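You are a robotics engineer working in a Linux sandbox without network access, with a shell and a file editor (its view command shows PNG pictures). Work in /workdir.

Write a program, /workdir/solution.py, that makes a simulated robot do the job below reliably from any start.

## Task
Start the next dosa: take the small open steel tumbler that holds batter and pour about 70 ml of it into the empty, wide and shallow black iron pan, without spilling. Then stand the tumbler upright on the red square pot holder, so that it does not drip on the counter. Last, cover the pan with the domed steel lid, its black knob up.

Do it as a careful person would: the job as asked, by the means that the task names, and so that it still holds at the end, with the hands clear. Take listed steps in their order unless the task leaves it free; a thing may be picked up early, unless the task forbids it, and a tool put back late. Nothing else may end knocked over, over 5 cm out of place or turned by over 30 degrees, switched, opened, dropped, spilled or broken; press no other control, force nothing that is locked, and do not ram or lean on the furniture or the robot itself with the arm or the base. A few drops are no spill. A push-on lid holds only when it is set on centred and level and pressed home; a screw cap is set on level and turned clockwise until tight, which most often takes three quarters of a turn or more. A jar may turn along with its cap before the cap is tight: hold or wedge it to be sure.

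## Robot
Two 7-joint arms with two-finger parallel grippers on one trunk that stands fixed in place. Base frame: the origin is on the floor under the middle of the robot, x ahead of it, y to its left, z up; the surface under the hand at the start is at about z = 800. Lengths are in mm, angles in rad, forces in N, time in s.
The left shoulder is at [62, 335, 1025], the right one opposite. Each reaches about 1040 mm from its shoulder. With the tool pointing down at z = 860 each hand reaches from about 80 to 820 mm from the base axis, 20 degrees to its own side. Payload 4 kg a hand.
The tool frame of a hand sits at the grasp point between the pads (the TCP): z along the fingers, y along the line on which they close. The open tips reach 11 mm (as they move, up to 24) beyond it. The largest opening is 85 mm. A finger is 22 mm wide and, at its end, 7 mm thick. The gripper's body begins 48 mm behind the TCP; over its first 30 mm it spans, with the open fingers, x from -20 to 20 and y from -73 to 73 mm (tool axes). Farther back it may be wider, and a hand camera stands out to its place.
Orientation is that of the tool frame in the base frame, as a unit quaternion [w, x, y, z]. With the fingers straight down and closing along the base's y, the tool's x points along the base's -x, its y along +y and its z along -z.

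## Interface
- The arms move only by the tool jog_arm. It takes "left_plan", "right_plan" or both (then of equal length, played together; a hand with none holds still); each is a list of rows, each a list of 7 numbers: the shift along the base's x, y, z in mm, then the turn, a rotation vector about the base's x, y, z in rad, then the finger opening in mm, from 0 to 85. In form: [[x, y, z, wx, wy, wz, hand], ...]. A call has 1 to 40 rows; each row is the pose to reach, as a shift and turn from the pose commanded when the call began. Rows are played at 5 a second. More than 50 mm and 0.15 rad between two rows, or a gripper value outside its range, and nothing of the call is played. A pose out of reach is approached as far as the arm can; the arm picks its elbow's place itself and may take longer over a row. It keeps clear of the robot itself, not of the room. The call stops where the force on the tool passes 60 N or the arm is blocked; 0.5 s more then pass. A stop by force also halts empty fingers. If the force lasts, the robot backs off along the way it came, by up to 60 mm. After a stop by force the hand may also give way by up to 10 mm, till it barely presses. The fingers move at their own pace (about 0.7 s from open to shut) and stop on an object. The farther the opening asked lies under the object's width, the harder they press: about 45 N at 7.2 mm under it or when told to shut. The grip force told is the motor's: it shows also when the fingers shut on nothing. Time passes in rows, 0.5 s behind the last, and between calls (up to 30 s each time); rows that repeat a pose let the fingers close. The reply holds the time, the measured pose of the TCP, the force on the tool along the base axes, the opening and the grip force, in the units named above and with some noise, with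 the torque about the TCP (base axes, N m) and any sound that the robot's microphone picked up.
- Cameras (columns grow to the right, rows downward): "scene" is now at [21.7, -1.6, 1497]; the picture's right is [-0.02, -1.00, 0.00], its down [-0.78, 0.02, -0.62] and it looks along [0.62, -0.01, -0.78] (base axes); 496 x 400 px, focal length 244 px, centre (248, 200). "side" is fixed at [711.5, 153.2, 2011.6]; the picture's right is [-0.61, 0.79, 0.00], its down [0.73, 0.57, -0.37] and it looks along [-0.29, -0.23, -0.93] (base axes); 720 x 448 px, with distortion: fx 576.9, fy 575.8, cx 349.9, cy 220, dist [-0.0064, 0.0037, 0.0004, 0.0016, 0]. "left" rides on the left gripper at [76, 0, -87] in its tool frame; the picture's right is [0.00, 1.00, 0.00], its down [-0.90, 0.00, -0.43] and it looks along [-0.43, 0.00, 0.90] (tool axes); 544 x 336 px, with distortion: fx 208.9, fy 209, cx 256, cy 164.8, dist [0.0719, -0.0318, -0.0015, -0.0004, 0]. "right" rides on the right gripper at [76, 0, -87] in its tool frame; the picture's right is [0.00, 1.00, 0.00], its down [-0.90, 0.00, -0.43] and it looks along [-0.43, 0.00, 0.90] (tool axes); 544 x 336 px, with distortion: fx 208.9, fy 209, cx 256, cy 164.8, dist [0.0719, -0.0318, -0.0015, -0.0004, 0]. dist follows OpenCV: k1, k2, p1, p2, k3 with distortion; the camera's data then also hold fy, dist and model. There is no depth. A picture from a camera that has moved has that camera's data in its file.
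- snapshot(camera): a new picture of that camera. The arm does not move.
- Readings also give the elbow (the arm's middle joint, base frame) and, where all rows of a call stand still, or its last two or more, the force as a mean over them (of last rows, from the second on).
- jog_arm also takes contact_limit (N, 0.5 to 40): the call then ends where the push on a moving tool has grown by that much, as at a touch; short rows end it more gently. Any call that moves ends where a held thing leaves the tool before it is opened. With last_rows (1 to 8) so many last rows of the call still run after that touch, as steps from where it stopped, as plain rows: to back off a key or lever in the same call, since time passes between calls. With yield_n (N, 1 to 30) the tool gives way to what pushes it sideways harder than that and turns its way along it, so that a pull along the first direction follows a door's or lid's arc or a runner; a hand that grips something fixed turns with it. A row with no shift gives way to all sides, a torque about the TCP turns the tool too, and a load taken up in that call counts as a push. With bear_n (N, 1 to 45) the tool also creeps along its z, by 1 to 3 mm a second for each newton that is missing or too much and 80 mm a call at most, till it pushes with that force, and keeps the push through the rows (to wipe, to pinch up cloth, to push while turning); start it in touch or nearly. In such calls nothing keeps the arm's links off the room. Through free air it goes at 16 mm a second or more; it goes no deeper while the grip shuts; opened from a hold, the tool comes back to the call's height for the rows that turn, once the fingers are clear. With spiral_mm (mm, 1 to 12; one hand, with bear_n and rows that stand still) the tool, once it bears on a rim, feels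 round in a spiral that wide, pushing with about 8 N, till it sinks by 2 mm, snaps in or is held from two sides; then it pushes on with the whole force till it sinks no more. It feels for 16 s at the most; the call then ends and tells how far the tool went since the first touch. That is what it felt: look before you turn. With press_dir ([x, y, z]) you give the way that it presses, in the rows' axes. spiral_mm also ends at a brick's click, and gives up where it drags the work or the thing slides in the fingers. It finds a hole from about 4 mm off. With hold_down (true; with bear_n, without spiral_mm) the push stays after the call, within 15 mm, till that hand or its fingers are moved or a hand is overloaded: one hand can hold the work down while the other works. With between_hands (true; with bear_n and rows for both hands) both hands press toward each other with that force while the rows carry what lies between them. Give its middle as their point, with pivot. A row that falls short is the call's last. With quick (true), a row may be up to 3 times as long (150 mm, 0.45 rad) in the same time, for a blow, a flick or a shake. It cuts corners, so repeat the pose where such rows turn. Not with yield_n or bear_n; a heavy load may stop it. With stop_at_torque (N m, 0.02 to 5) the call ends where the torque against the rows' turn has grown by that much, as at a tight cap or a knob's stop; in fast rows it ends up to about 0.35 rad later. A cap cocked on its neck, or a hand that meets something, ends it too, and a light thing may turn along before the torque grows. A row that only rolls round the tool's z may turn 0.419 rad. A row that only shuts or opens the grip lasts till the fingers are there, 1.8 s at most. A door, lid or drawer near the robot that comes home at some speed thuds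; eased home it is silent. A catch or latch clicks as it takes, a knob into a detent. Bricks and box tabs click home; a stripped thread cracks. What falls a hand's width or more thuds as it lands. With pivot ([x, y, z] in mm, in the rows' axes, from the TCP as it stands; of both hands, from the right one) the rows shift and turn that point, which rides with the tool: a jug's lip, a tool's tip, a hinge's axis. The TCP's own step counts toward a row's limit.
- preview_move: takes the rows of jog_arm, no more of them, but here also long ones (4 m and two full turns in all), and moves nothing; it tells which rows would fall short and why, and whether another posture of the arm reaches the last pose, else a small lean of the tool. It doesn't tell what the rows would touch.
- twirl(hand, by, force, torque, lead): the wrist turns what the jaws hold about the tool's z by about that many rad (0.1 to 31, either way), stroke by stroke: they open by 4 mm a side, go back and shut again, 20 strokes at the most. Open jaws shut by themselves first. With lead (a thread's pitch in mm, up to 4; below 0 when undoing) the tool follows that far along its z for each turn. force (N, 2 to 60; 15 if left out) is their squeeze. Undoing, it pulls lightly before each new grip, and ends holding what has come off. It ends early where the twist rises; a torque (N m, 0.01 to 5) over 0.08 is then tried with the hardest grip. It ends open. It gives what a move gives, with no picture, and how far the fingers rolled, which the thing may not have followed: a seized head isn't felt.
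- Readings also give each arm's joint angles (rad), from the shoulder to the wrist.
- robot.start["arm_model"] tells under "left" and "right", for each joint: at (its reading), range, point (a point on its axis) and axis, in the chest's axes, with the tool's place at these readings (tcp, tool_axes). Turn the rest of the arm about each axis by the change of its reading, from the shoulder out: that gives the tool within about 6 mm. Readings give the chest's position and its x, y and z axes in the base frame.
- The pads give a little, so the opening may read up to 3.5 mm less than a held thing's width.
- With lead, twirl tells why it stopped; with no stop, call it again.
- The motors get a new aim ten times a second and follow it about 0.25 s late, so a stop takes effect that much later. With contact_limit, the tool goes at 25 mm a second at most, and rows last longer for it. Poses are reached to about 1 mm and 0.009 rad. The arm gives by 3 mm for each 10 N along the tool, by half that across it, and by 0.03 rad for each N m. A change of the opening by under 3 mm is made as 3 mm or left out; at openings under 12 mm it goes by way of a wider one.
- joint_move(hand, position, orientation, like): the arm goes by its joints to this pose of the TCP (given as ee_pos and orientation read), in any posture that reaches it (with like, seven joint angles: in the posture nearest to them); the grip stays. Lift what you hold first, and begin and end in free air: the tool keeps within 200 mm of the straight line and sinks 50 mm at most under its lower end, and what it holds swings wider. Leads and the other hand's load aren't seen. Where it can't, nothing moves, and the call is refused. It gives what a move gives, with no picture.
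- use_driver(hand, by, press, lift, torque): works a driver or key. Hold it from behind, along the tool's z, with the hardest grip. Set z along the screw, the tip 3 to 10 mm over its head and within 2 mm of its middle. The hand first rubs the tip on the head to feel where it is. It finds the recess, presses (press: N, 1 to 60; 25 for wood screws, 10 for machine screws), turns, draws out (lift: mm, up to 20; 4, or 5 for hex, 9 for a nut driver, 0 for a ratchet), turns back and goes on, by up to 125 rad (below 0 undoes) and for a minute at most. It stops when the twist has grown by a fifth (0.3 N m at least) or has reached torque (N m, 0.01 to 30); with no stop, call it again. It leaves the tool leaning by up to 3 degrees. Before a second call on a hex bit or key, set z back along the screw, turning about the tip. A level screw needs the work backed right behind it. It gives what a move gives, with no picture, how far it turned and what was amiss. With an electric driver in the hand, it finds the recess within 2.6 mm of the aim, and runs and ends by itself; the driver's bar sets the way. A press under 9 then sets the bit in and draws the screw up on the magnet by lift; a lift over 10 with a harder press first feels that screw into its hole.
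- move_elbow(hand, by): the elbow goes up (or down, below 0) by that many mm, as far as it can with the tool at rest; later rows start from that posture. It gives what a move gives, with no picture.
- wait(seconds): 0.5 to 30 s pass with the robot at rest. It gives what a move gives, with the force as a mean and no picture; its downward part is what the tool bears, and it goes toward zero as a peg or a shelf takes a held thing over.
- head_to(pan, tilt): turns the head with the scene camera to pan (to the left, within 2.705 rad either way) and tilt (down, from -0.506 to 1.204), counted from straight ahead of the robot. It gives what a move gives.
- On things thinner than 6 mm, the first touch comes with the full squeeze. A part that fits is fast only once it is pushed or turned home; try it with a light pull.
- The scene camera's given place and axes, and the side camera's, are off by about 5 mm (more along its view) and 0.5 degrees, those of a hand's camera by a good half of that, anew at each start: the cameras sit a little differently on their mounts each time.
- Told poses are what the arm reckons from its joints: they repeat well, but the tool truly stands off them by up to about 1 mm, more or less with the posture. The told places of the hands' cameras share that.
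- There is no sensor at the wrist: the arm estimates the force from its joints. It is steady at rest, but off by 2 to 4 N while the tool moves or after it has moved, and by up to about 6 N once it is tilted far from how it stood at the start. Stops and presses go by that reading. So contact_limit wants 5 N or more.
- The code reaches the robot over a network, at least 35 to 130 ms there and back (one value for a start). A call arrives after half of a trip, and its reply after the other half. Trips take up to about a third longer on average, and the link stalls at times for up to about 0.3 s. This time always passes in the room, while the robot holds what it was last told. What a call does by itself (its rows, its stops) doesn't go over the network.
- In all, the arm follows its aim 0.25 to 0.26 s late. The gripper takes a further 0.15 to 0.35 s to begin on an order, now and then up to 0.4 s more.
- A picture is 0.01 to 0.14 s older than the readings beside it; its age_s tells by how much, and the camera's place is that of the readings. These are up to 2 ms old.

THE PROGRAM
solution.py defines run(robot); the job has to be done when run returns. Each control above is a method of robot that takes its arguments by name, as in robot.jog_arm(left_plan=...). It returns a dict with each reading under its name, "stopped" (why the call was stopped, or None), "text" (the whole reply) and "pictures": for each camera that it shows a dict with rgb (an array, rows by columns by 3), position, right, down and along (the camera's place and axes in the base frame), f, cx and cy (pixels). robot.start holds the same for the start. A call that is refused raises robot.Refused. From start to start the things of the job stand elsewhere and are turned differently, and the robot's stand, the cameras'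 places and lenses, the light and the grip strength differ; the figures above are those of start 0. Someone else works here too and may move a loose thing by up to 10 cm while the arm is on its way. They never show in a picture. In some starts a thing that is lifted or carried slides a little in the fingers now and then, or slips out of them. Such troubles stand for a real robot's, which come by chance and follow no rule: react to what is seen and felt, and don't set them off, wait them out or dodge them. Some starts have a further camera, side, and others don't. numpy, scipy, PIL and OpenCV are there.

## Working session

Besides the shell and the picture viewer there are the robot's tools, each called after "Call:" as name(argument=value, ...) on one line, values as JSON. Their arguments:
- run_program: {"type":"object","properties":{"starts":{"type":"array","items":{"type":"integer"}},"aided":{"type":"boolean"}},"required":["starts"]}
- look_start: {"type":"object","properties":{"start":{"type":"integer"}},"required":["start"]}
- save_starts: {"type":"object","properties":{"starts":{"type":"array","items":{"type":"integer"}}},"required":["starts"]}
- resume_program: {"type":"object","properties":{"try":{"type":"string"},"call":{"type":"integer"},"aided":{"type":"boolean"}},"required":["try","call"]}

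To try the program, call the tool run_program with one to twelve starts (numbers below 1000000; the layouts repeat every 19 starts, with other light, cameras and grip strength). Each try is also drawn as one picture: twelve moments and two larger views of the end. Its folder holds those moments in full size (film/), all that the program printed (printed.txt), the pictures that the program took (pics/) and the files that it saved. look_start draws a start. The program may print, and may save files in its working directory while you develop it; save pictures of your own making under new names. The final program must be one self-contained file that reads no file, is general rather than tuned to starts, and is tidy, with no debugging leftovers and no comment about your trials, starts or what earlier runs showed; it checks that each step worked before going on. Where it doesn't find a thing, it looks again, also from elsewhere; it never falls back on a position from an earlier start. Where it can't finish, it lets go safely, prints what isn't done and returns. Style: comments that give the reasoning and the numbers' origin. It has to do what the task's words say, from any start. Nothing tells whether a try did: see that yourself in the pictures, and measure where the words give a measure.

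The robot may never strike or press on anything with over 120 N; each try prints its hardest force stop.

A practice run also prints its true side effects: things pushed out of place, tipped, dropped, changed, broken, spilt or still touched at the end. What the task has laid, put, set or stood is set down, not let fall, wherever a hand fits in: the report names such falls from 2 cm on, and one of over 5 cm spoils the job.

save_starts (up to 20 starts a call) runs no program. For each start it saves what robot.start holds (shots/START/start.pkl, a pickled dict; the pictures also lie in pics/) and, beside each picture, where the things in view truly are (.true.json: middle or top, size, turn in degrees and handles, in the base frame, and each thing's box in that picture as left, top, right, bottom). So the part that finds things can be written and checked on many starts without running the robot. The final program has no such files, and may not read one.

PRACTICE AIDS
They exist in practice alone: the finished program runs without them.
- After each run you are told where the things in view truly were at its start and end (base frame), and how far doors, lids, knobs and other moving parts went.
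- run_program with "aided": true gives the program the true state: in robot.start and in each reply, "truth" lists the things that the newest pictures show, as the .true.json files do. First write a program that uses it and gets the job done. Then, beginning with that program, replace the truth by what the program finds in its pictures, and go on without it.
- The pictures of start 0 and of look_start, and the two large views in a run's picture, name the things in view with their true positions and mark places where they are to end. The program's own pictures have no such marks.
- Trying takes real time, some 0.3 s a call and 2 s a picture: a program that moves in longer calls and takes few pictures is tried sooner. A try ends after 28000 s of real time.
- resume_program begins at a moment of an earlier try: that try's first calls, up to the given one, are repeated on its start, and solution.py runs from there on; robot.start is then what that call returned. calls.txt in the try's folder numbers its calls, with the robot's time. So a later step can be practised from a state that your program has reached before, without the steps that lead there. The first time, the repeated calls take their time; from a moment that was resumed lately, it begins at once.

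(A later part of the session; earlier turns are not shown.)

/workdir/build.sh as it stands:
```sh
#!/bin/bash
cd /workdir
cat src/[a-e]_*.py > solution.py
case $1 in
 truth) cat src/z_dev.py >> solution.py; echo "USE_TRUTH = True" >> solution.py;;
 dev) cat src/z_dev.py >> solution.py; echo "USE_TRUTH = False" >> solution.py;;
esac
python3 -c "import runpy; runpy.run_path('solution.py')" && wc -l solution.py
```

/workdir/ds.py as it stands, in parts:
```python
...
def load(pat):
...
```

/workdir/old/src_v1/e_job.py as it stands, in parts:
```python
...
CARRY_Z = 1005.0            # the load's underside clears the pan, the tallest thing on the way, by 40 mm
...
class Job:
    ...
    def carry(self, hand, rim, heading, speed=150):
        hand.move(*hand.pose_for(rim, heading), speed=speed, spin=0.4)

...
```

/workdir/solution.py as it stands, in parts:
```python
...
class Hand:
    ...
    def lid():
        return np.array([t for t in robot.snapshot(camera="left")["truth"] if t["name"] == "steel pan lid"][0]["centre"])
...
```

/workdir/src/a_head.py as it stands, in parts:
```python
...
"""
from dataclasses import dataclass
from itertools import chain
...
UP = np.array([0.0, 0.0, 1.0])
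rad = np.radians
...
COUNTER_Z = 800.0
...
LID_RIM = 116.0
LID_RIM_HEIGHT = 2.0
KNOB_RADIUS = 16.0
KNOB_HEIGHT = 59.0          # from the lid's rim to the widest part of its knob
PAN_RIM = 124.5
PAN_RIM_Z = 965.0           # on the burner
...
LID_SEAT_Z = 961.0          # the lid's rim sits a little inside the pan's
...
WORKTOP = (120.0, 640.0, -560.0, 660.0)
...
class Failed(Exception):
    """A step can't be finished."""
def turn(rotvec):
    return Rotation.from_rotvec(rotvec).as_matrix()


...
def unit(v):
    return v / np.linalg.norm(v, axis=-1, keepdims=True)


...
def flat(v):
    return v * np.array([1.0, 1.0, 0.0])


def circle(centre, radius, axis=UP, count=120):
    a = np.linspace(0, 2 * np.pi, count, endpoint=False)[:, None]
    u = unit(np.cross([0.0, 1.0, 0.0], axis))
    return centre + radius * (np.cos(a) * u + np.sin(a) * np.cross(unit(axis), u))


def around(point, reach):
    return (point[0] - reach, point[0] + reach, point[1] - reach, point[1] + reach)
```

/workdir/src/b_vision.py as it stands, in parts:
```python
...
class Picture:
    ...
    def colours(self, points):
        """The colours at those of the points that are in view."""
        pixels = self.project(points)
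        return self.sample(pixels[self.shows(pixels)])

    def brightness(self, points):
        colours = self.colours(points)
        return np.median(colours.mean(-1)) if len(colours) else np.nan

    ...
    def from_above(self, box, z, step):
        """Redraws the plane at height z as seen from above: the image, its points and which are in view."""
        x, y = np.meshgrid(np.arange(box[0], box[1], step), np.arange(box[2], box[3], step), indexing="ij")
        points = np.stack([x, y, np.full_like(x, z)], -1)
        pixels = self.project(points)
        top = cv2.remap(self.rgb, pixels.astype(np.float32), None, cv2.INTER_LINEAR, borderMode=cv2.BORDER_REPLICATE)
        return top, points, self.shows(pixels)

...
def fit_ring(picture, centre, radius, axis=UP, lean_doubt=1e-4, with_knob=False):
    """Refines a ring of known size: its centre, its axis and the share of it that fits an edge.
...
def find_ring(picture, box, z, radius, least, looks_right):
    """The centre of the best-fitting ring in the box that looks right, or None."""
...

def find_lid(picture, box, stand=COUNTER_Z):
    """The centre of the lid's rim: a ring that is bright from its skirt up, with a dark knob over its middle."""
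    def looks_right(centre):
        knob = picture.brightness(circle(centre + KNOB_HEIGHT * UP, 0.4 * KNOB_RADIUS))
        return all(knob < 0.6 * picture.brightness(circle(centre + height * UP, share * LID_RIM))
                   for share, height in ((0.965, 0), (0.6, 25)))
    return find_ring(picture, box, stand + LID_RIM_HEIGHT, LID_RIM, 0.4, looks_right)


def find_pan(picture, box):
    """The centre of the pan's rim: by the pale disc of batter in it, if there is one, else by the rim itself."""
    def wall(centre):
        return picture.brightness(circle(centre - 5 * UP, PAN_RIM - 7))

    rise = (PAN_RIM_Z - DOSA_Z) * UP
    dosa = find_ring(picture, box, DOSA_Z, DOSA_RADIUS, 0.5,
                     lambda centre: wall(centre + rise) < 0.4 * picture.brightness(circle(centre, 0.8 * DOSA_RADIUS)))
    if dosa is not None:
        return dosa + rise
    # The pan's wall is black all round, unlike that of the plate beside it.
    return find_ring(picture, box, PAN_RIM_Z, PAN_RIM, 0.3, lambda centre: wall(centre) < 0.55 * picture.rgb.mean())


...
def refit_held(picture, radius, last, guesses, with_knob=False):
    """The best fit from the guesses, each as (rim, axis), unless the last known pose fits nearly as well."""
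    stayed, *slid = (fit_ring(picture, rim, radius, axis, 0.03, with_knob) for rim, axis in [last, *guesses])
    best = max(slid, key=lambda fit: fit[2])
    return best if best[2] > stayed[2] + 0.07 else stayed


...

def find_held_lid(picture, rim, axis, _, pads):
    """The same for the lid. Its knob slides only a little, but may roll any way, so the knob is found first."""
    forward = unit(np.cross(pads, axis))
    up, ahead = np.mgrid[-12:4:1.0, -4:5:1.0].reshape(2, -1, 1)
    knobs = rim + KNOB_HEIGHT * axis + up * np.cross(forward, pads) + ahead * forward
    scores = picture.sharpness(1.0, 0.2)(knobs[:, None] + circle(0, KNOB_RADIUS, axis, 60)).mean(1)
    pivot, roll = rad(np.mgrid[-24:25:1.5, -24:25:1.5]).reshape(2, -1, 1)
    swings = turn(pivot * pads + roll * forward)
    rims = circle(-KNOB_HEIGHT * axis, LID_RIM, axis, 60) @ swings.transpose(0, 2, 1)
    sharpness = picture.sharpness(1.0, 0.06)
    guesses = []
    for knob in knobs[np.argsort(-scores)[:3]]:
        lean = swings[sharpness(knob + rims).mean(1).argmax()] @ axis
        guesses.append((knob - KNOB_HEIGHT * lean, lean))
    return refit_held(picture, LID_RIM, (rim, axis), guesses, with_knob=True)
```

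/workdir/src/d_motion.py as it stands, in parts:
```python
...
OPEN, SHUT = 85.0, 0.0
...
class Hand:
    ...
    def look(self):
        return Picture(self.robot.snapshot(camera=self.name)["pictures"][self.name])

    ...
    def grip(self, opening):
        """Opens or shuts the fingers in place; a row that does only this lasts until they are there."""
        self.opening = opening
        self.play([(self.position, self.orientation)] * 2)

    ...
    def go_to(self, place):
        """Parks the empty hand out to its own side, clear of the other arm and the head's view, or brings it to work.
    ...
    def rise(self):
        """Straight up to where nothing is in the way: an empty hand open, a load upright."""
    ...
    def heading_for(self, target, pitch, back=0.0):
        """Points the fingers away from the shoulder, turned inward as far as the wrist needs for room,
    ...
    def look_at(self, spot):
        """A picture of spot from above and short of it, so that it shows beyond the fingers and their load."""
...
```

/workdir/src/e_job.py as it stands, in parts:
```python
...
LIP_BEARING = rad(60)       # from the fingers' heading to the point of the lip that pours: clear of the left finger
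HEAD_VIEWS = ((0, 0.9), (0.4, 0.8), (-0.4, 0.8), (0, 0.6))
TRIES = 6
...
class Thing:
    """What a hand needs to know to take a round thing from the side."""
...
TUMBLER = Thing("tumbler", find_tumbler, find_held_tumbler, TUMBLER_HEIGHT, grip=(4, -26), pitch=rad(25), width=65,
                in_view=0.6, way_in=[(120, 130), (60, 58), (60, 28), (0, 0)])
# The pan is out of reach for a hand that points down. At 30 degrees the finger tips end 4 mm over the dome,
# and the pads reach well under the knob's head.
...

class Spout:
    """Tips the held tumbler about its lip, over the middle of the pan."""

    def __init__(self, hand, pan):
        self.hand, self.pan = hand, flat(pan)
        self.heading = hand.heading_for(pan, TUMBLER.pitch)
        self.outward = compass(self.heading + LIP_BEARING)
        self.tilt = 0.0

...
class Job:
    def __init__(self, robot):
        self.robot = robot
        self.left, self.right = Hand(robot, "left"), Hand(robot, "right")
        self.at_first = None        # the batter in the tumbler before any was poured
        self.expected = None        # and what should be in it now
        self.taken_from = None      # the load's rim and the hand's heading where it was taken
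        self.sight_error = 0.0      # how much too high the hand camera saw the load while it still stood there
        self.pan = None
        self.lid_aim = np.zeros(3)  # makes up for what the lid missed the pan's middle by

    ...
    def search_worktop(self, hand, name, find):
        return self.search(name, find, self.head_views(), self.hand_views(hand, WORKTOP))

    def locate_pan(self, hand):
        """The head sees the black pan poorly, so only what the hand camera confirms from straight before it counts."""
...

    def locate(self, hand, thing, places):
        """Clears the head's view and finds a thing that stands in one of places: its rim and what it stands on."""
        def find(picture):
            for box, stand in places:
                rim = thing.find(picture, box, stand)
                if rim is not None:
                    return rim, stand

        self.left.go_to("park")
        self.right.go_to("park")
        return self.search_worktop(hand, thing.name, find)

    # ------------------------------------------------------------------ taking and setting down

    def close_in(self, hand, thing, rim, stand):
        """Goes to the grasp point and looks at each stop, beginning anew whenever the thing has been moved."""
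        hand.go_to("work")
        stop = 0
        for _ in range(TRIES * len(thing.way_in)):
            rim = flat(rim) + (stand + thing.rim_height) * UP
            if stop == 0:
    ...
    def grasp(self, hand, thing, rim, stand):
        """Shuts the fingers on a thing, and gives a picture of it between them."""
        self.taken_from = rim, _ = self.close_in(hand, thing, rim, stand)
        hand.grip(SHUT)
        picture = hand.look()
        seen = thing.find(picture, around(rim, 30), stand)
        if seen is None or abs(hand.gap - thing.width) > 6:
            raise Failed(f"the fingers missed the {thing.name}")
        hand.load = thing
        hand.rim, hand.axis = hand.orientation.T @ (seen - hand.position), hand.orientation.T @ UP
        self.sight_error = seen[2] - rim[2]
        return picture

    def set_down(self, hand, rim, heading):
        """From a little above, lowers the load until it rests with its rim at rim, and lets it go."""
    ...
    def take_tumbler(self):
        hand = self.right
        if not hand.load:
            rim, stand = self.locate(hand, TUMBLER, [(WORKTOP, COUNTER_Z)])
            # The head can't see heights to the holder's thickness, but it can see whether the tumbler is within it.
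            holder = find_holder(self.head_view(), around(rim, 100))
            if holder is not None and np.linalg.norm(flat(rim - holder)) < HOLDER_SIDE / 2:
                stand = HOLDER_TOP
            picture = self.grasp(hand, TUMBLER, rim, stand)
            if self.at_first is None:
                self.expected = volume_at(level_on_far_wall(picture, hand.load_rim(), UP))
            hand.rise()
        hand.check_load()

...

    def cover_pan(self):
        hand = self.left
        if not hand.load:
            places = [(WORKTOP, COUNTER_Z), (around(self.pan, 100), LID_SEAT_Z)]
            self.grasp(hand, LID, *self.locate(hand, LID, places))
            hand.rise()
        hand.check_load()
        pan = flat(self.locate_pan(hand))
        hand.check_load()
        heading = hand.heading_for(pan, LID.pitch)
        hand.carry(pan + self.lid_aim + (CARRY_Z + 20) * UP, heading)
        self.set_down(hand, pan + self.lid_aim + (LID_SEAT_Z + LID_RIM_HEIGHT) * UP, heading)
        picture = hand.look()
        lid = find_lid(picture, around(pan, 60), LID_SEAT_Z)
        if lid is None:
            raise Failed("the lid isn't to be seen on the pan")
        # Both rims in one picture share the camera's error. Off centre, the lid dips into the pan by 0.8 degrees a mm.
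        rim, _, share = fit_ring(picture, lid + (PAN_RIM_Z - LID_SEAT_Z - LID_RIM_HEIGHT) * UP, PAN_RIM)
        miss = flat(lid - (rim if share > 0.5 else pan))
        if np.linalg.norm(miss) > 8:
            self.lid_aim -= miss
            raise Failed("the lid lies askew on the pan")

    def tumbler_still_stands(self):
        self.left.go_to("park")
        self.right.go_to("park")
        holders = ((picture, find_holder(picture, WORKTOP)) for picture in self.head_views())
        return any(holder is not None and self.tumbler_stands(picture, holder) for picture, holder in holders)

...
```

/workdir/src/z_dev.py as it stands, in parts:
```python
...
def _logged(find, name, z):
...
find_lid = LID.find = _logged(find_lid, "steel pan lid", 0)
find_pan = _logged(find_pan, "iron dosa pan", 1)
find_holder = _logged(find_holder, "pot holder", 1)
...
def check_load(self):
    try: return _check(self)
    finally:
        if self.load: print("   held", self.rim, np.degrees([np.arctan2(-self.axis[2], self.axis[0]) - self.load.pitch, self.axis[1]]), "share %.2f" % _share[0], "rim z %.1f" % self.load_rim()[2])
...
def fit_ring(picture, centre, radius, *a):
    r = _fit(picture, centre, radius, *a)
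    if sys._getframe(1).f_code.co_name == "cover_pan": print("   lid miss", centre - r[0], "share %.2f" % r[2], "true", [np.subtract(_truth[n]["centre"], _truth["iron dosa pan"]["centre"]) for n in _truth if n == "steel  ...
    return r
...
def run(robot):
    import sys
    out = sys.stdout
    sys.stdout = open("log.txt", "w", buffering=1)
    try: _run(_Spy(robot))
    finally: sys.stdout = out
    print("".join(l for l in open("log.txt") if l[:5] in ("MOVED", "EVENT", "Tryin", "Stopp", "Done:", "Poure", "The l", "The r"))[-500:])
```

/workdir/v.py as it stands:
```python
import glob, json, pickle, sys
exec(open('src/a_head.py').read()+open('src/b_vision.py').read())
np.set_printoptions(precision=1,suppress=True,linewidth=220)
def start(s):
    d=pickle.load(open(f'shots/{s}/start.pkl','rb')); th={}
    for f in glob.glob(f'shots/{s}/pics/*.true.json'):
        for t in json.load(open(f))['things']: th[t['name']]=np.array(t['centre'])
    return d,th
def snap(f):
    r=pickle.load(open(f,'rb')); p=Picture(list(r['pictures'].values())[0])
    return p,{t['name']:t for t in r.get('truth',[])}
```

```bash
cd /workdir && cp -r src old/src_v3 && python3 - <<'EOF'
s=open('src/b_vision.py').read()
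a=s.index('def find_held_lid')
s=s[:a]+'''def lids_by_knob(picture, knobs, axis):
    """Guesses (rim, axis) of a lid that has its knob at one of knobs and leans up to 24 degrees off axis."""
    scores = picture.sharpness(1.0, 0.2)(knobs[:, None] + circle(0, KNOB_RADIUS, axis, 60)).mean(1)
    swings = turn(rad(np.mgrid[-24:25:1.5, -24:25:1.5]).reshape(2, -1).T @ circle(0, 1, axis, 4)[:2])
    rims = circle(-KNOB_HEIGHT * axis, LID_RIM, axis, 60) @ swings.transpose(0, 2, 1)
    sharpness = picture.sharpness(1.0, 0.06)
    for knob in knobs[np.argsort(-scores)[:3]]:
        lean = swings[sharpness(knob + rims).mean(1).argmax()] @ axis
        yield knob - KNOB_HEIGHT * lean, lean


def find_held_lid(picture, rim, axis, _, pads):
    """The same for the lid. Its knob slides only a little, but may roll any way, so the knob is found first."""
    forward = unit(np.cross(pads, axis))
    up, ahead = np.mgrid[-16:4:1.0, -4:5:1.0].reshape(2, -1, 1)
    knobs = rim + KNOB_HEIGHT * axis + up * np.cross(forward, pads) + ahead * forward
    return refit_held(picture, LID_RIM, (rim, axis), lids_by_knob(picture, knobs, axis), with_knob=True)


def lid_on_pan(picture, box):
    """The rim and axis of the lid on the pan, or None. Even if it lies askew, its knob keeps nearly the same height."""
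    knobs = picture.from_above(box, LID_SEAT_Z + LID_RIM_HEIGHT + KNOB_HEIGHT, 1.5)[1].reshape(-1, 3)
    fits = [fit_ring(picture, rim, LID_RIM, axis, 0.03, True) for rim, axis in lids_by_knob(picture, knobs, UP)]
    rim, axis, share = max(fits, key=lambda fit: fit[2])
    return rim, axis, share
'''
open('src/b_vision.py','w').write(s)
EOF
cat > t24.py <<'EOF'
from v import *
import time
for f in sorted(glob.glob('runs/01[35]_start*/snap_*_left_*')+glob.glob('runs/01[35]_start*/snap_*_scene_*')):
    p,th=snap(f)
    t=th.get('steel pan lid'); q=th.get('iron dosa pan')
    r=pickle.load(open(f,'rb'))
    if not q or r['last'].get('left_finger_gap',85)<80 or int(f.split('snap_')[1][:3])<80: continue
    t0=time.time()
    rim,ax,sh=lid_on_pan(p,around(q['centre'],70))
    on=t and t['centre'][0]>650
    knob=p.brightness(circle(rim+KNOB_HEIGHT*ax,0.4*KNOB_RADIUS,ax))/p.brightness(circle(rim+25*ax,0.6*LID_RIM,ax))
    print(f[5:32], 'ON ' if on else 'off', (rim+30*ax-t['centre']) if on else rim-q['centre'], 'lean %.1f'%np.degrees(np.arccos(ax[2])), t['tilt'] if on else '', 'share %.2f knob %.2f t %.1f'%(sh,knob,time.time()-t0))
EOF
python3 t24.py 2>&1 | grep -v Warn
```

```text
013_start12/snap_085_scene_ off [-64.9  -5.8  55.4] lean 3.5  share 0.62 knob 0.50 t 0.4
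013_start12/snap_088_left_c off [-77.6 -48.6  14.6] lean 25.4  share 0.09 knob nan t 0.3
013_start12/snap_090_left_c off [-46.7 -93.3  19.1] lean 33.9  share 0.00 knob nan t 0.1
013_start12/snap_092_left_c off [-46.7 -93.3  19.1] lean 33.9  share 0.00 knob nan t 0.1
013_start12/snap_107_left_c ON  [ 0.2 -2.4 -0.9] lean 0.9 1 share 0.92 knob 0.31 t 0.2
013_start12/snap_111_scene_ ON  [ 2.7  2.7 -2.1] lean 1.9 1 share 0.96 knob 0.30 t 0.2
013_start13/snap_089_scene_ off [ 37.2  10.  -35.3] lean 7.6  share 0.58 knob 0.99 t 0.4
013_start13/snap_092_left_c off [-46.7 -93.3  19.1] lean 33.9  share 0.00 knob nan t 0.1
013_start13/snap_094_left_c off [-46.7 -93.3  19.1] lean 33.9  share 0.00 knob nan t 0.1
013_start13/snap_096_left_c off [-46.7 -93.3  19.1] lean 33.9  share 0.00 knob nan t 0.1
013_start13/snap_111_left_c ON  [-1.3  3.3  2.6] lean 1.7 1 share 0.96 knob 0.30 t 0.2
013_start13/snap_115_scene_ ON  [-15.4  -1.   -2.2] lean 1.3 1 share 0.90 knob 0.31 t 0.2
013_start14/snap_087_scene_ off [-15.3   4.9  14.2] lean 12.2  share 0.54 knob 1.01 t 0.5
013_start14/snap_090_left_c off [-46.7 -93.3  19.1] lean 33.9  share 0.00 knob nan t 0.1
013_start14/snap_092_left_c off [-46.7 -93.3  19.1] lean 33.9  share 0.00 knob nan t 0.1
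013_start14/snap_094_left_c off [-46.7 -93.3  19.1] lean 33.9  share 0.00 knob nan t 0.1
013_start16/snap_089_scene_ off [ 69.3  17.7 -37. ] lean 7.7  share 0.58 knob 1.00 t 0.4
013_start16/snap_092_left_c off [-46.7 -93.3  19.1] lean 33.9  share 0.00 knob nan t 0.1
013_start16/snap_094_left_c off [-46.7 -93.3  19.1] lean 33.9  share 0.00 knob nan t 0.1
013_start16/snap_096_left_c off [-46.7 -93.3  19.1] lean 33.9  share 0.00 knob nan t 0.1
013_start16/snap_111_left_c ON  [-0.1 -1.2 -3.2] lean 0.6 0 share 0.91 knob 0.29 t 0.2
013_start16/snap_115_scene_ ON  [ 0.7  5.5 12.1] lean 1.8 0 share 0.92 knob 0.32 t 0.2
013_start9/snap_089_scene_l off [-29.3   3.8  19.2] lean 0.7  share 0.76 knob 0.10 t 0.3
013_start9/snap_092_left_cl off [-46.7 -93.3  19.1] lean 33.9  share 0.00 knob nan t 0.1
013_start9/snap_094_left_cl off [-46.7 -93.3  19.1] lean 33.9  share 0.00 knob nan t 0.1
013_start9/snap_096_left_cl off [-46.7 -93.3  19.1] lean 33.9  share 0.00 knob nan t 0.1
013_start9/snap_111_left_co ON  [-0.8  2.2 -0.1] lean 0.8 1 share 0.92 knob 0.30 t 0.2
013_start9/snap_115_scene_t ON  [-5.3  2.6 -8.3] lean 0.4 1 share 0.95 knob 0.31 t 0.3
015_start14/snap_087_scene_ off [ 50.7   7.7 -21.7] lean 6.3  share 0.70 knob 0.65 t 0.4
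015_start14/snap_090_left_c off [-46.7 -93.3  19.1] lean 33.9  share 0.00 knob nan t 0.1
015_start14/snap_092_left_c off [-46.7 -93.3  19.1] lean 33.9  share 0.00 knob nan t 0.1
015_start14/snap_094_left_c off [-46.7 -93.3  19.1] lean 33.9  share 0.00 knob nan t 0.1
015_start14/snap_108_scene_ ON  [ 76.4  22.4 -28.4] lean 10.1 10 share 0.63 knob 0.16 t 0.3
015_start14/snap_111_left_c ON  [ 6.2  1.6 -0.4] lean 4.2 10 share 0.58 knob 0.29 t 0.2
015_start14/snap_113_left_c ON  [ 7.6 -1.  -4.4] lean 2.6 10 share 0.42 knob 0.28 t 0.3
015_start14/snap_118_scene_ ON  [ 70.4  21.8 -24.5] lean 10.1 10 share 0.61 knob 0.15 t 0.4
015_start14/snap_121_left_c ON  [ 6.2  1.4 -1.1] lean 4.3 10 share 0.56 knob 0.28 t 0.2
015_start14/snap_123_left_c ON  [ 4.1 -1.1 -3.7] lean 9.5 10 share 0.55 knob 0.28 t 0.4
015_start14/snap_128_scene_ ON  [-70.6 -62.1  34.6] lean 30.8 10 share 0.69 knob 1.05 t 0.4
015_start14/snap_131_left_c ON  [ 6.2  1.3 -0.5] lean 4.3 10 share 0.53 knob 0.29 t 0.2
015_start14/snap_133_left_c ON  [ 1.3  1.2 -2.1] lean 8.5 10 share 0.56 knob 0.27 t 0.3
015_start14/snap_138_scene_ ON  [ 77.8  22.4 -29.6] lean 10.0 10 share 0.63 knob 0.14 t 0.3
015_start14/snap_141_left_c ON  [ 7.   1.  -3.3] lean 10.4 10 share 0.78 knob 0.27 t 0.3
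015_start14/snap_143_left_c ON  [10.6 -3.8 -3.3] lean 9.9 10 share 0.49 knob 0.23 t 0.3
015_start14/snap_148_scene_ ON  [ 77.5  22.4 -29.3] lean 10.0 10 share 0.63 knob 0.13 t 0.4
015_start14/snap_151_left_c ON  [ 6.1  1.7 -0.8] lean 4.1 10 share 0.60 knob 0.30 t 0.3
015_start14/snap_153_left_c ON  [ 7.6 -0.4 -3.5] lean 4.2 10 share 0.43 knob 0.27 t 0.4
015_start17/snap_089_scene_ off [-23.3   4.8   9.7] lean 12.7  share 0.44 knob 0.70 t 0.4
015_start17/snap_092_left_c off [-85.2 -49.2  13.7] lean 23.0  share 0.25 knob nan t 0.2
015_start17/snap_094_left_c off [-46.3 -75.5  11.5] lean 23.8  share 0.04 knob nan t 0.3
015_start17/snap_096_left_c off [-46.7 -93.3  19.1] lean 33.9  share 0.00 knob nan t 0.1
015_start17/snap_112_left_c ON  [-3.3 -0.4  2.1] lean 1.2 1 share 0.96 knob 0.31 t 0.2
015_start17/snap_116_scene_ ON  [-12.8   6.3   2.6] lean 0.7 1 share 0.84 knob 0.31 t 0.2
015_start18/snap_089_scene_ off [-72.4 -10.9  60.7] lean 6.1  share 0.70 knob 0.45 t 0.4
015_start18/snap_092_left_c off [-46.7 -93.3  19.1] lean 33.9  share 0.00 knob nan t 0.1
015_start18/snap_094_left_c off [-46.7 -93.3  19.1] lean 33.9  share 0.00 knob nan t 0.1
015_start18/snap_096_left_c off [-46.7 -93.3  19.1] lean 33.9  share 0.00 knob nan t 0.1
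015_start18/snap_116_scene_ ON  [ 7.  -0.3 -1.1] lean 3.1 3 share 0.94 knob 0.28 t 0.2
015_start18/snap_119_left_c ON  [ 0.3  2.3 -0.9] lean 2.6 3 share 0.89 knob 0.28 t 0.2
015_start18/snap_121_left_c ON  [ 0.3  1.9 -0.8] lean 2.6 3 share 0.71 knob 0.27 t 0.4
015_start18/snap_123_left_c ON  [ 0.5  2.  -1.2] lean 2.8 3 share 0.62 knob 0.33 t 0.3
015_start18/snap_145_left_c ON  [ 0.5  1.7 -0.5] lean 1.3 1 share 0.85 knob 0.29 t 0.2
015_start18/snap_149_scene_ ON  [ 5.7 -0.8 -0.1] lean 1.1 1 share 0.96 knob 0.29 t 0.2
015_start19/snap_089_scene_ off [-15.1   5.5  18.6] lean 11.1  share 0.50 knob 0.63 t 0.5
015_start19/snap_092_left_c off [-46.7 -93.3  19.1] lean 33.9  share 0.00 knob nan t 0.1
015_start19/snap_094_left_c off [-46.7 -93.3  19.1] lean 33.9  share 0.00 knob nan t 0.1
015_start19/snap_096_left_c off [-46.7 -93.3  19.1] lean 33.9  share 0.00 knob nan t 0.1
015_start19/snap_112_left_c ON  [-1.1  1.9 -0.3] lean 1.1 1 share 0.96 knob 0.30 t 0.2
015_start19/snap_116_scene_ ON  [-2.   5.6  9.1] lean 2.5 1 share 0.94 knob 0.28 t 0.3
015_start20/snap_091_scene_ off [ 46.2  12.3 -32.4] lean 6.6  share 0.72 knob 0.97 t 0.3
015_start20/snap_093_scene_ off [-44.9  -0.1  14.7] lean 18.5  share 0.51 knob 0.98 t 0.7
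015_start20/snap_095_scene_ off [-45.4   0.6  15.1] lean 18.1  share 0.51 knob 0.98 t 0.5
015_start20/snap_109_scene_ off [-44.    0.7  14.3] lean 18.1  share 0.56 knob 0.98 t 0.6
015_start20/snap_112_left_c off [-46.7 -93.3  19.1] lean 33.9  share 0.00 knob nan t 0.1
015_start20/snap_114_left_c off [-46.7 -93.3  19.1] lean 33.9  share 0.00 knob nan t 0.1
015_start20/snap_116_left_c off [-46.7 -93.3  19.1] lean 33.9  share 0.00 knob nan t 0.1
015_start20/snap_132_left_c ON  [ 2.6 -2.   1.2] lean 1.7 2 share 0.90 knob 0.30 t 0.2
015_start20/snap_136_scene_ ON  [-4.8  7.6 -4. ] lean 1.9 2 share 0.91 knob 0.28 t 0.3
```

```bash
cd /workdir && python3 - <<'EOF'
s=open('src/b_vision.py').read()
a=s.index('def lid_on_pan')
s=s[:a]+'''def find_lid_on_pan(picture, box):
    """The lid's rim and axis, or None. Even if it lies askew on the pan, its knob is at nearly the same height."""
    knobs = picture.from_above(box, LID_SEAT_Z + LID_RIM_HEIGHT + KNOB_HEIGHT, 1.5)[1].reshape(-1, 3)
    fits = [fit_ring(picture, rim, LID_RIM, axis, 0.03, with_knob=True) for rim, axis in lids_by_knob(picture, knobs, UP)]
    rim, axis, share = max(fits, key=lambda fit: fit[2])
    return (rim, axis) if share > 0.35 and looks_like_lid(picture, rim, axis) else None


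def find_lid_to_straighten(picture, box, _):
    """Where the rim of the lid on the pan would be if it hung level under its knob, which is what the hand aims at."""
    lid = find_lid_on_pan(picture, box)
    return None if lid is None else lid[0] + KNOB_HEIGHT * (lid[1] - UP)
'''
old=s[s.index('def find_lid(picture'):s.index('def find_pan')]
s=s.replace(old,'''def looks_like_lid(picture, rim, axis=UP):
    """A lid is bright from its skirt up, with a dark knob over its middle."""
    knob = picture.brightness(circle(rim + KNOB_HEIGHT * axis, 0.4 * KNOB_RADIUS, axis))
    return all(knob < 0.6 * picture.brightness(circle(rim + height * axis, share * LID_RIM, axis))
               for share, height in ((0.965, 0), (0.6, 25)))


def find_lid(picture, box, stand=COUNTER_Z):
    """The centre of the rim of the lid, where it lies level."""
    return find_ring(picture, box, stand + LID_RIM_HEIGHT, LID_RIM, 0.4, lambda centre: looks_like_lid(picture, centre))


''')
open('src/b_vision.py','w').write(s)
EOF
cat > t24.py <<'EOF'
from v import *
import time
for f in sorted(glob.glob('runs/01[35]_start*/snap_*_left_*')+glob.glob('runs/01[35]_start*/snap_*_right_locate_pan*')):
    p,th=snap(f)
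    t=th.get('steel pan lid'); q=th.get('iron dosa pan')
    on=t and t['centre'][0]>650
    if not q or (on and pickle.load(open(f,'rb'))['last'].get('left_finger_gap',85)<80): continue
    if not on and 'locate_pan' not in f: continue
    t0=time.time()
    l=find_lid_on_pan(p,around(q['centre'],130))
    if l is None:
        if on: print(f[5:32],'MISSED')
        continue
    rim,ax=l
    print(f[5:32], 'ON ' if on else 'FALSE', (rim+30*ax-t['centre']) if on else rim-q['centre'], 'knob',rim+59*ax-q['centre'],'lean %.1f'%np.degrees(np.arccos(ax[2])), t['tilt'] if on else '', 't %.1f'%(time.time()-t0))
EOF
python3 t24.py 2>&1 | grep -v Warn; NK=16 python3 t21.py 16 59 'runs/013_start14' 'runs/015_start14' 'runs/015_start18' 'runs/015_start19'
```

```text
013_start12/snap_098_left_l FALSE [-33.3 -11.7   9.6] knob [-30.  -17.9  68.2] lean 6.7  t 0.6
013_start12/snap_107_left_c ON  [ 0.2 -2.4 -0.9] knob [ 1.  -3.1 67.1] lean 0.9 1 t 0.3
013_start13/snap_102_left_l FALSE [-26.1  -7.6  10.8] knob [-23.4 -13.   69.5] lean 5.8  t 0.5
013_start13/snap_111_left_c ON  [-1.3  3.3  2.6] knob [-0.9  1.8 70.6] lean 1.7 1 t 0.3
013_start14/snap_100_left_l FALSE [-136.2  150.8   13.7] knob [-125.   128.9   67.3] lean 24.7  t 0.5
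013_start16/snap_102_left_l FALSE [-39.9  -5.3  13.3] knob [-37.  -12.4  71.8] lean 7.4  t 0.6
013_start16/snap_111_left_c ON  [-0.1 -1.2 -3.2] knob [ 0.6 -2.1 64.8] lean 0.6 0 t 0.4
013_start9/snap_022_right_l FALSE [-20.9  53.6  16.8] knob [-20.2  71.3  73.1] lean 17.5  t 0.5
013_start9/snap_102_left_lo FALSE [-43.   -4.4  15.2] knob [-40.5 -11.6  73.7] lean 7.4  t 0.5
013_start9/snap_111_left_co ON  [-0.8  2.2 -0.1] knob [-0.6  1.5 67.9] lean 0.8 1 t 0.3
015_start14/snap_100_left_l FALSE [-138.2  148.2   18.9] knob [-125.7  124.7   71.5] lean 26.8  t 0.5
015_start14/snap_111_left_c ON  [ 6.2  1.6 -0.4] knob [-16.4  13.6  70.6] lean 4.2 10 t 0.4
015_start14/snap_113_left_c ON  [ 7.6 -1.  -4.4] knob [-14.1  11.7  66.6] lean 2.6 10 t 0.5
015_start14/snap_121_left_c ON  [ 6.2  1.4 -1.1] knob [-16.4  13.4  69.8] lean 4.3 10 t 0.6
015_start14/snap_123_left_c ON  [ 4.1 -1.1 -3.7] knob [-14.   10.1  66.9] lean 9.5 10 t 0.5
015_start14/snap_131_left_c ON  [ 6.2  1.3 -0.5] knob [-16.5  13.3  70.4] lean 4.3 10 t 0.4
015_start14/snap_133_left_c ON  [ 1.3  1.2 -2.1] knob [-17.2  12.7  68.5] lean 8.5 10 t 0.6
015_start14/snap_141_left_c ON  [ 7.   1.  -3.3] knob [-10.4  12.4  67.2] lean 10.4 10 t 0.4
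015_start14/snap_143_left_c MISSED
015_start14/snap_151_left_c ON  [ 6.1  1.7 -0.8] knob [-16.6  13.7  70.2] lean 4.1 10 t 0.5
015_start14/snap_153_left_c ON  [ 7.6 -0.4 -3.5] knob [-15.   11.6  67.5] lean 4.2 10 t 0.6
015_start17/snap_102_left_l FALSE [-101.   -31.6   15.2] knob [-124.2  -52.8   65.1] lean 32.2  t 0.5
015_start17/snap_112_left_c ON  [-3.3 -0.4  2.1] knob [-2.6 -0.9 70.1] lean 1.2 1 t 0.4
015_start18/snap_102_left_l FALSE [-29.6 -11.2  10.6] knob [-27.  -18.6  69.1] lean 7.6  t 0.7
015_start18/snap_119_left_c ON  [ 0.3  2.3 -0.9] knob [-0.3  4.1 67. ] lean 2.6 3 t 0.4
015_start18/snap_121_left_c ON  [ 0.3  1.9 -0.8] knob [-0.3  3.7 67.2] lean 2.6 3 t 0.4
015_start18/snap_123_left_c ON  [ 0.5  2.  -1.2] knob [ 0.1  3.7 66.7] lean 2.8 3 t 0.4
015_start18/snap_129_left_l FALSE [-33.3  -7.5  11.6] knob [-30.8 -14.2  70.1] lean 7.0  t 0.5
015_start18/snap_145_left_c ON  [ 0.5  1.7 -0.5] knob [-0.2  1.3 67.5] lean 1.3 1 t 0.5
015_start19/snap_102_left_l FALSE [-30.   -4.2   8.9] knob [-27.   -9.7  67.6] lean 6.1  t 0.5
015_start19/snap_112_left_c ON  [-1.1  1.9 -0.3] knob [ 0.4  1.3 67.7] lean 1.1 1 t 0.3
015_start20/snap_122_left_l FALSE [-124.2  148.    12.1] knob [-109.6  128.4   65.8] lean 24.4  t 0.5
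015_start20/snap_132_left_c ON  [ 2.6 -2.   1.2] knob [ 4.2 -4.3 69.2] lean 1.7 2 t 0.4
013_start14 | e1 p-0.4 r0.3 T0 s0.54/0.54 | e1 p-0.4 r0.3 T0 s0.59/0.59 | e1 p-0.3 r0.3 T0 s0.55/0.55 | e2 p1.3 r7.3 T7 s0.58/0.58
015_start14 | e1 p0.3 r0.4 T0 s0.49/0.49 | e1 p0.6 r2.6 T3 s0.60/0.60 | e0 p0.5 r2.6 T1 s0.52/0.52 | e1 p0.5 r2.6 T1 s0.55/0.55
015_start18 | e0 p0.1 r-0.1 T0 s0.62/0.62 | e4 p-0.6 r0.1 T1 s0.54/0.54 | e3 p-0.7 r-0.2 T1 s0.51/0.51 | e1 p0.6 r0.4 T1 s0.58/0.58 | e1 p0.4 r1.6 T2 s0.57/0.57 | e3 p0.8 r1.5 T1 s0.57/0.57 | e9 p8.1 r3.9 T3 s0.41/0.41 | e7 p0.8 r3.3 T3 s0.61/0.61 | e6 p-0.0 r4.2 T3 s0.57/0.57 | e6 p-0.1 r4.0 T3 s0.54/0.54 | e1 p-1.5 r7.0 T7 s0.62/0.62 | e2 p0.6 r6.8 T1 s0.61/0.61 | e2 p0.1 r6.9 T1 s0.65/0.65 | e2 p-0.1 r6.9 T2 s0.65/0.65
015_start19 | e1 p-0.2 r0.0 T0 s0.60/0.60 | e0 p-0.2 r0.1 T0 s0.57/0.57 | e1 p-0.4 r-0.1 T0 s0.55/0.55 | e1 p-0.4 r0.0 T0 s0.55/0.55 | e1 p-0.4 r0.2 T0 s0.62/0.62 | e1 p0.8 r0.3 T1 s0.59/0.59
```

```bash
cd /workdir && cat > t25.py <<'EOF'
from v import *
import time
def cands(picture, box):
    knobs = picture.from_above(box, LID_SEAT_Z + LID_RIM_HEIGHT + KNOB_HEIGHT, 1.5)[1].reshape(-1, 3)
    sc=picture.sharpness(1.0, 0.2)(knobs[:, None] + circle(0, KNOB_RADIUS, UP, 60)).mean(1)
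    k=knobs[sc.argmax()]
    inner=picture.brightness(circle(k,0.5*KNOB_RADIUS))
    out=picture.colours(circle(k,1.5*KNOB_RADIUS)).mean(-1)
    return k,sc.max(),(inner/np.percentile(out,[15,25,35,50]) if len(out) else 0)
np.set_printoptions(precision=2)
for f in sorted(glob.glob('runs/01[35]_start*/snap_*_left_*')+glob.glob('runs/01[35]_start*/snap_*_right_locate_pan*')):
    p,th=snap(f)
    t=th.get('steel pan lid'); q=th.get('iron dosa pan')
    on=t and t['centre'][0]>650
    if not q or (on and pickle.load(open(f,'rb'))['last'].get('left_finger_gap',85)<80): continue
    if not on and 'locate_pan' not in f: continue
    k,s,r=cands(p,around(q['centre'],130))
    print(f[5:32],'ON ' if on else 'off',np.round(k-q['centre'])[:2],'%.3f'%s,r)
EOF
python3 t25.py 2>&1 | grep -v Warn | sort -k2,2 | awk '{print}' | cut -c1-100
```

```text
013_start12/snap_107_left_c ON  [-1. -2.] 0.169 [0.4  0.39 0.39 0.37]
013_start13/snap_111_left_c ON  [-1.  0.] 0.165 [0.38 0.38 0.37 0.36]
013_start16/snap_111_left_c ON  [-2. -1.] 0.175 [0.38 0.37 0.36 0.35]
013_start9/snap_111_left_co ON  [-2.  2.] 0.171 [0.4  0.39 0.38 0.36]
015_start14/snap_111_left_c ON  [-16.  14.] 0.168 [0.38 0.37 0.37 0.36]
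015_start14/snap_113_left_c ON  [-16.  12.] 0.158 [0.35 0.35 0.33 0.32]
015_start14/snap_121_left_c ON  [-16.  14.] 0.169 [0.38 0.36 0.35 0.35]
015_start14/snap_123_left_c ON  [-16.  12.] 0.159 [0.35 0.34 0.32 0.31]
015_start14/snap_131_left_c ON  [-16.  12.] 0.166 [0.38 0.37 0.36 0.35]
015_start14/snap_133_left_c ON  [-16.  12.] 0.162 [0.34 0.34 0.33 0.31]
015_start14/snap_141_left_c ON  [-16.  12.] 0.169 [0.37 0.36 0.36 0.35]
015_start14/snap_143_left_c ON  [-16.  12.] 0.158 [0.35 0.34 0.33 0.32]
015_start14/snap_151_left_c ON  [-16.  12.] 0.169 [0.39 0.38 0.37 0.36]
015_start14/snap_153_left_c ON  [-16.  12.] 0.159 [0.34 0.33 0.32 0.31]
015_start17/snap_112_left_c ON  [-2. -1.] 0.163 [0.4  0.39 0.39 0.38]
015_start18/snap_119_left_c ON  [-2.  5.] 0.170 [0.36 0.36 0.35 0.35]
015_start18/snap_121_left_c ON  [-2.  5.] 0.160 [0.32 0.32 0.31 0.3 ]
015_start18/snap_123_left_c ON  [-1.  5.] 0.150 [0.34 0.34 0.33 0.33]
015_start18/snap_145_left_c ON  [-2.  2.] 0.170 [0.37 0.36 0.36 0.35]
015_start19/snap_112_left_c ON  [-1.  2.] 0.168 [0.39 0.38 0.38 0.37]
015_start20/snap_132_left_c ON  [ 4. -4.] 0.166 [0.39 0.38 0.38 0.36]
013_start12/snap_020_right_ off [-2. 52.] 0.174 [0.43 0.38 0.37 0.35]
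013_start12/snap_022_right_ off [-2. 68.] 0.174 [0.43 0.4  0.37 0.35]
013_start12/snap_098_left_l off [-32. -30.] 0.134 [1.31 0.82 0.64 0.42]
013_start13/snap_020_right_ off [-2. 66.] 0.178 [0.42 0.36 0.35 0.33]
013_start13/snap_022_right_ off [-6. 74.] 0.175 [0.43 0.4  0.38 0.36]
013_start13/snap_102_left_l off [-25. -26.] 0.128 [1.32 0.99 0.76 0.49]
013_start14/snap_020_right_ off [-8. 65.] 0.173 [0.59 0.52 0.48 0.43]
013_start14/snap_022_right_ off [-12.  71.] 0.174 [0.61 0.54 0.48 0.4 ]
013_start14/snap_100_left_l off [-126.  130.] 0.137 [1.49 0.72 0.68 0.65]
013_start16/snap_020_right_ off [ 4. 68.] 0.174 [0.5  0.42 0.4  0.38]
013_start16/snap_022_right_ off [ 0. 74.] 0.170 [0.47 0.41 0.38 0.36]
013_start16/snap_102_left_l off [-28. -24.] 0.134 [1.34 0.86 0.75 0.42]
013_start9/snap_020_right_l off [-25.  65.] 0.179 [0.62 0.52 0.42 0.35]
013_start9/snap_022_right_l off [-14.  74.] 0.179 [0.5  0.39 0.37 0.35]
013_start9/snap_102_left_lo off [-34. -25.] 0.141 [1.24 0.76 0.58 0.38]
015_start14/snap_020_right_ off [-8. 65.] 0.176 [0.61 0.52 0.48 0.44]
015_start14/snap_022_right_ off [-12.  71.] 0.173 [0.63 0.56 0.48 0.41]
015_start14/snap_100_left_l off [-126.  126.] 0.134 [1.57 0.66 0.62 0.58]
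015_start17/snap_020_right_ off [-4. 66.] 0.175 [0.55 0.48 0.45 0.42]
015_start17/snap_022_right_ off [-8. 72.] 0.171 [0.63 0.57 0.53 0.44]
015_start17/snap_102_left_l off [-124.  -50.] 0.130 [1.83 1.62 1.41 1.11]
015_start18/snap_020_right_ off [-1. 52.] 0.174 [0.47 0.38 0.36 0.34]
015_start18/snap_022_right_ off [-4. 68.] 0.168 [0.47 0.41 0.38 0.36]
015_start18/snap_102_left_l off [-28. -30.] 0.139 [1.16 0.79 0.54 0.4 ]
015_start18/snap_129_left_l off [-30. -26.] 0.139 [1.22 0.77 0.55 0.38]
015_start19/snap_020_right_ off [-2. 68.] 0.172 [0.56 0.46 0.43 0.39]
015_start19/snap_022_right_ off [-1. 74.] 0.166 [0.45 0.39 0.39 0.37]
015_start19/snap_102_left_l off [-30. -20.] 0.132 [1.35 0.87 0.74 0.44]
015_start20/snap_020_right_ off [-6. 52.] 0.179 [0.47 0.42 0.38 0.36]
015_start20/snap_022_right_ off [-10.  65.] 0.176 [0.62 0.5  0.44 0.39]
015_start20/snap_122_left_l off [-114.  128.] 0.140 [0.55 0.49 0.36 0.17]
```

```bash
cd /workdir && cp old/src_v3/b_vision.py src/b_vision.py && python3 - <<'EOF'
s=open('src/b_vision.py').read()
s=s.replace('''def find_pan(picture, box):''','''def likeliest_knobs(picture, places, axis=UP):
    """The places, sorted by how much of an edge the outline of the lid's knob would follow there."""
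    scores = picture.sharpness(1.0, 0.2)(places[:, None] + circle(0, KNOB_RADIUS, axis, 60)).mean(1)
    return places[np.argsort(-scores)]


def find_lid_by_knob(picture, box, stand):
    """Where the lid's rim would be if it hung level under its knob: a dark spot with bright steel all round.

    However askew the lid lies on the pan, its knob stays within 3 mm of the same height.
    """
    _, places, _ = picture.from_above(box, stand + LID_RIM_HEIGHT + KNOB_HEIGHT, 1.5)
    knob = likeliest_knobs(picture, places.reshape(-1, 3))[0]
    steel = picture.colours(circle(knob, 1.5 * KNOB_RADIUS)).mean(-1)
    if len(steel) and picture.brightness(circle(knob, 0.5 * KNOB_RADIUS)) < 0.6 * np.percentile(steel, 15):
        return knob - KNOB_HEIGHT * UP
    return None


def find_pan(picture, box):''')
s=s.replace('''    up, ahead = np.mgrid[-12:4:1.0, -4:5:1.0].reshape(2, -1, 1)''','''    up, ahead = np.mgrid[-16:4:1.0, -4:5:1.0].reshape(2, -1, 1)''')
s=s.replace('''    scores = picture.sharpness(1.0, 0.2)(knobs[:, None] + circle(0, KNOB_RADIUS, axis, 60)).mean(1)
    pivot,''','''    pivot,''')
s=s.replace("for knob in knobs[np.argsort(-scores)[:3]]:","for knob in likeliest_knobs(picture, knobs, axis)[:3]:")
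open('src/b_vision.py','w').write(s)

s=open('src/a_head.py').read()
s=s.replace("from dataclasses import dataclass","from dataclasses import dataclass, replace")
open('src/a_head.py','w').write(s)

s=open('src/e_job.py').read()
old=s[s.index('# The pan is out of reach'):s.index('class Spout')]
s=s.replace(old,'''# The pan is out of reach for a hand that points down. At 30 degrees the finger tips end 3 mm over the dome,
# and the knob can slide 17 mm down the pads before it comes off them.
LID = Thing("lid", find_lid, find_held_lid, LID_RIM_HEIGHT, grip=(12, KNOB_HEIGHT - 3), pitch=rad(30), width=33,
            in_view=0.35, way_in=[(110, 140), (48, 48), (0, 0)])
# A lid that lies askew lifts its dome toward the finger tips, so it is taken 5 mm higher.
ASKEW_LID = replace(LID, find=find_lid_by_knob, grip=(10, KNOB_HEIGHT + 2))


''')
s=s.replace('''        self.lid_aim = np.zeros(3)  #''','''        self.lid_carried = False    # from then on the lid may be on the pan
        self.lid_aim = np.zeros(3)  #''')
old=s[s.index('    def locate(self, hand, thing, places)'):s.index('    # ------------------------------------------------------------------ taking')]
s=s.replace(old,'''    def locate(self, hand, thing):
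        """Clears the head's view and finds the rim of a thing on the worktop."""
        self.left.go_to("park")
        self.right.go_to("park")
        return self.search_worktop(hand, thing.name, lambda picture: thing.find(picture, WORKTOP, COUNTER_Z))

''')
s=s.replace("rim, stand = self.locate(hand, TUMBLER, [(WORKTOP, COUNTER_Z)])","rim, stand = self.locate(hand, TUMBLER), COUNTER_Z")
old=s[s.index('    def cover_pan(self)'):s.index('    def tumbler_still_stands')]
s=s.replace(old,'''    def take_lid(self):
        """If the knob uses up a third of the pads already in being lifted, a new grip is safer than the long way."""
        hand = self.left
        self.grasp(hand, LID, self.locate(hand, LID), COUNTER_Z)
        gripped = hand.rim
        hand.rise()
        hand.check_load()
        if np.linalg.norm(hand.rim - gripped) > 6:
            print("Gripping the lid anew, since it slid in the fingers.")
            rim, heading = self.taken_from
            self.set_down(hand, rim, heading)
            self.grasp(hand, LID, rim, COUNTER_Z)

    def lid_miss(self, picture):
        """The way from the pan's middle to that of the lid on it, or None if no level lid is seen there."""
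        lid = find_lid(picture, around(self.pan, 60), LID_SEAT_Z)
        if lid is None:
            return None
        # Both rims in one picture share the camera's error.
        rim, _, share = fit_ring(picture, lid + (PAN_RIM_Z - LID_SEAT_Z - LID_RIM_HEIGHT) * UP, PAN_RIM)
        return flat(lid - (rim if share > 0.5 else self.pan))

    def cover_pan(self):
        hand = self.left
        if self.lid_carried and not hand.load:
            picture = hand.look_at(self.pan)
            miss = self.lid_miss(picture)
            if miss is not None and np.linalg.norm(miss) < LID_PLAY:
                return
            askew = ASKEW_LID.find(picture, around(self.pan, 100), LID_SEAT_Z)
            if askew is not None:
                self.grasp(hand, ASKEW_LID, askew, LID_SEAT_Z)
        if not hand.load:
            self.take_lid()
        self.lid_carried = True
        hand.rise()
        hand.check_load()
        seat = flat(self.locate_pan(hand)) + self.lid_aim
        hand.check_load()
        heading = hand.heading_for(seat, LID.pitch)
        hand.carry(seat + (CARRY_Z + LID_RIM_HEIGHT) * UP, heading)
        self.set_down(hand, seat + (LID_SEAT_Z + LID_RIM_HEIGHT) * UP, heading)
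        miss = self.lid_miss(hand.look())
        if miss is None:
            raise Failed("the lid isn't seen to lie level on the pan")
        if np.linalg.norm(miss) > LID_PLAY:
            self.lid_aim -= miss
            raise Failed("the lid lies askew on the pan")

''')
s=s.replace('''HEAD_VIEWS =''','''LID_PLAY = 8.0              # off centre, the lid dips into the pan by 0.8 degrees a mm
HEAD_VIEWS =''')
open('src/e_job.py','w').write(s)

s=open('src/z_dev.py').read()
s=s.replace('''find_pan = _logged''','''ASKEW_LID.find = _logged(find_lid_by_knob, "steel pan lid", 0)
find_pan = _logged''')
s=s.replace('== "cover_pan": print','== "lid_miss": print')
s=s.replace('"Poure", "The l"','"Poure", "Gripp", "The l"')
open('src/z_dev.py','w').write(s)
EOF
./build.sh dev; cat > t24.py <<'EOF'
from v import *
for f in sorted(glob.glob('runs/01[35]_start*/snap_*_left_*')):
    p,th=snap(f)
    t=th.get('steel pan lid'); q=th.get('iron dosa pan')
    on=t and t['centre'][0]>650
    if not q or (not on and 'locate_pan' not in f): continue
    l=find_lid_by_knob(p,around(q['centre'],130 if on else 100),LID_SEAT_Z)
    if (l is None)!=(not on) or (on and 'grasp-' in f): print(f[5:50],on,l)
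EOF
python3 t24.py
```

```text
1086 solution.py
013_start12/snap_100_left_check_load-check_lo True None
013_start12/snap_103_left_check_load-check_lo True None
013_start13/snap_104_left_check_load-check_lo True None
013_start13/snap_107_left_check_load-check_lo True None
013_start14/snap_102_left_check_load-check_lo True None
013_start16/snap_104_left_check_load-check_lo True None
013_start9/snap_104_left_check_load-check_loa True None
013_start9/snap_107_left_check_load-check_loa True None
015_start17/snap_105_left_check_load-check_lo True None
015_start17/snap_108_left_check_load-check_lo True None
015_start18/snap_105_left_check_load-check_lo True None
015_start18/snap_108_left_check_load-check_lo True None
015_start18/snap_125_left_grasp-cover_pan.pkl True [779.5 -24.  963. ]
015_start18/snap_132_left_check_load-check_lo True None
015_start18/snap_135_left_check_load-check_lo True None
015_start18/snap_138_left_check_load-check_lo True None
015_start18/snap_141_left_check_load-check_lo True None
015_start19/snap_105_left_check_load-check_lo True None
015_start20/snap_125_left_check_load-check_lo True None
015_start20/snap_128_left_check_load-check_lo True None
```

```bash
cd /workdir && cat > t25.py <<'EOF'
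from v import *
np.set_printoptions(precision=2)
for f in sorted(glob.glob('runs/0*_start*/snap_*_left_grasp*')+glob.glob('runs/015_start*/snap_*_left_close_in*')):
    p,th=snap(f)
    t=th.get('steel pan lid')
    if not t: continue
    stand=800 if t['centre'][0]<650 else 961
    _,pl,_=p.from_above(around(t['centre'],30 if 'left_grasp' in f else 130),stand+61,1.5)
    k=likeliest_knobs(p,pl.reshape(-1,3))[0]
    inner=p.brightness(circle(k,0.5*KNOB_RADIUS))
    out=p.colours(circle(k,1.5*KNOB_RADIUS)).mean(-1)
    r=inner/np.percentile(out,[15,25,35,50])
    if 'left_grasp' in f or r[0]>0.45: print(f[5:36],(k-t['centre'])[:2],r)
EOF
python3 t25.py
```

```text
010_start10/snap_098_left_grasp [ 0.  -1.5] [0.9  0.8  0.62 0.35]
010_start11/snap_098_left_grasp [-3. -3.] [1.13 0.7  0.62 0.39]
013_start12/snap_094_left_grasp [-1.5 -3. ] [1.02 0.72 0.58 0.35]
013_start13/snap_098_left_grasp [1.5 1.5] [0.84 0.57 0.46 0.35]
013_start14/snap_096_left_grasp [ 0. -3.] [0.97 0.83 0.65 0.36]
013_start16/snap_098_left_grasp [-1.5  0. ] [0.75 0.62 0.51 0.36]
013_start9/snap_098_left_grasp- [3. 0.] [0.87 0.6  0.49 0.35]
015_start14/snap_094_left_close [-1.  -2.5] [0.46 0.43 0.41 0.35]
015_start14/snap_096_left_grasp [ 0. -3.] [1.04 0.8  0.66 0.37]
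015_start17/snap_098_left_grasp [-1.5  0. ] [0.93 0.57 0.49 0.38]
015_start18/snap_092_left_close [2.  0.5] [0.47 0.42 0.39 0.35]
015_start18/snap_096_left_close [0.5 0.5] [0.48 0.43 0.39 0.34]
015_start18/snap_098_left_grasp [1.5 0. ] [0.88 0.59 0.5  0.33]
015_start18/snap_125_left_grasp [1.5 0. ] [0.61 0.47 0.39 0.32]
015_start19/snap_098_left_grasp [1.5 0. ] [0.91 0.59 0.43 0.35]
015_start20/snap_118_left_grasp [-1.5 -4.5] [1.13 0.79 0.67 0.35]
```

```bash
cd /workdir && python3 - <<'EOF'
s=open('src/e_job.py').read()
old=s[s.index('        hand.grip(SHUT)'):s.index('        hand.load = thing')]
s=s.replace(old,'''        hand.grip(SHUT)
        if abs(hand.gap - thing.width) > 6:
            raise Failed(f"the fingers missed the {thing.name}")
        picture = hand.look()
        seen = thing.find(picture, around(rim, 30), stand)
        if seen is None:        # the shut fingers hide a part of it
            seen = rim
''')
open('src/e_job.py','w').write(s)
EOF
./build.sh dev; tail -45 runs/015_start18/calls.txt | cut -c1-120 | head -5; grep -n "" runs/015_start14/calls.txt | sed -n '84,92p' | cut -c1-150
```

```text
1088 solution.py
105 197.4 s snapshot
106 199.0 s jog_arm
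107 203.9 s jog_arm
108 203.9 s snapshot
109 205.2 s jog_arm
84:84 159.3 s joint_move
85:85 164.9 s joint_move
86:86 165.9 s head_to
87:87 166.1 s snapshot
88:88 172.4 s joint_move
89:89 180.0 s joint_move
90:90 180.1 s snapshot
91:91 184.1 s jog_arm
92:92 184.2 s snapshot
```

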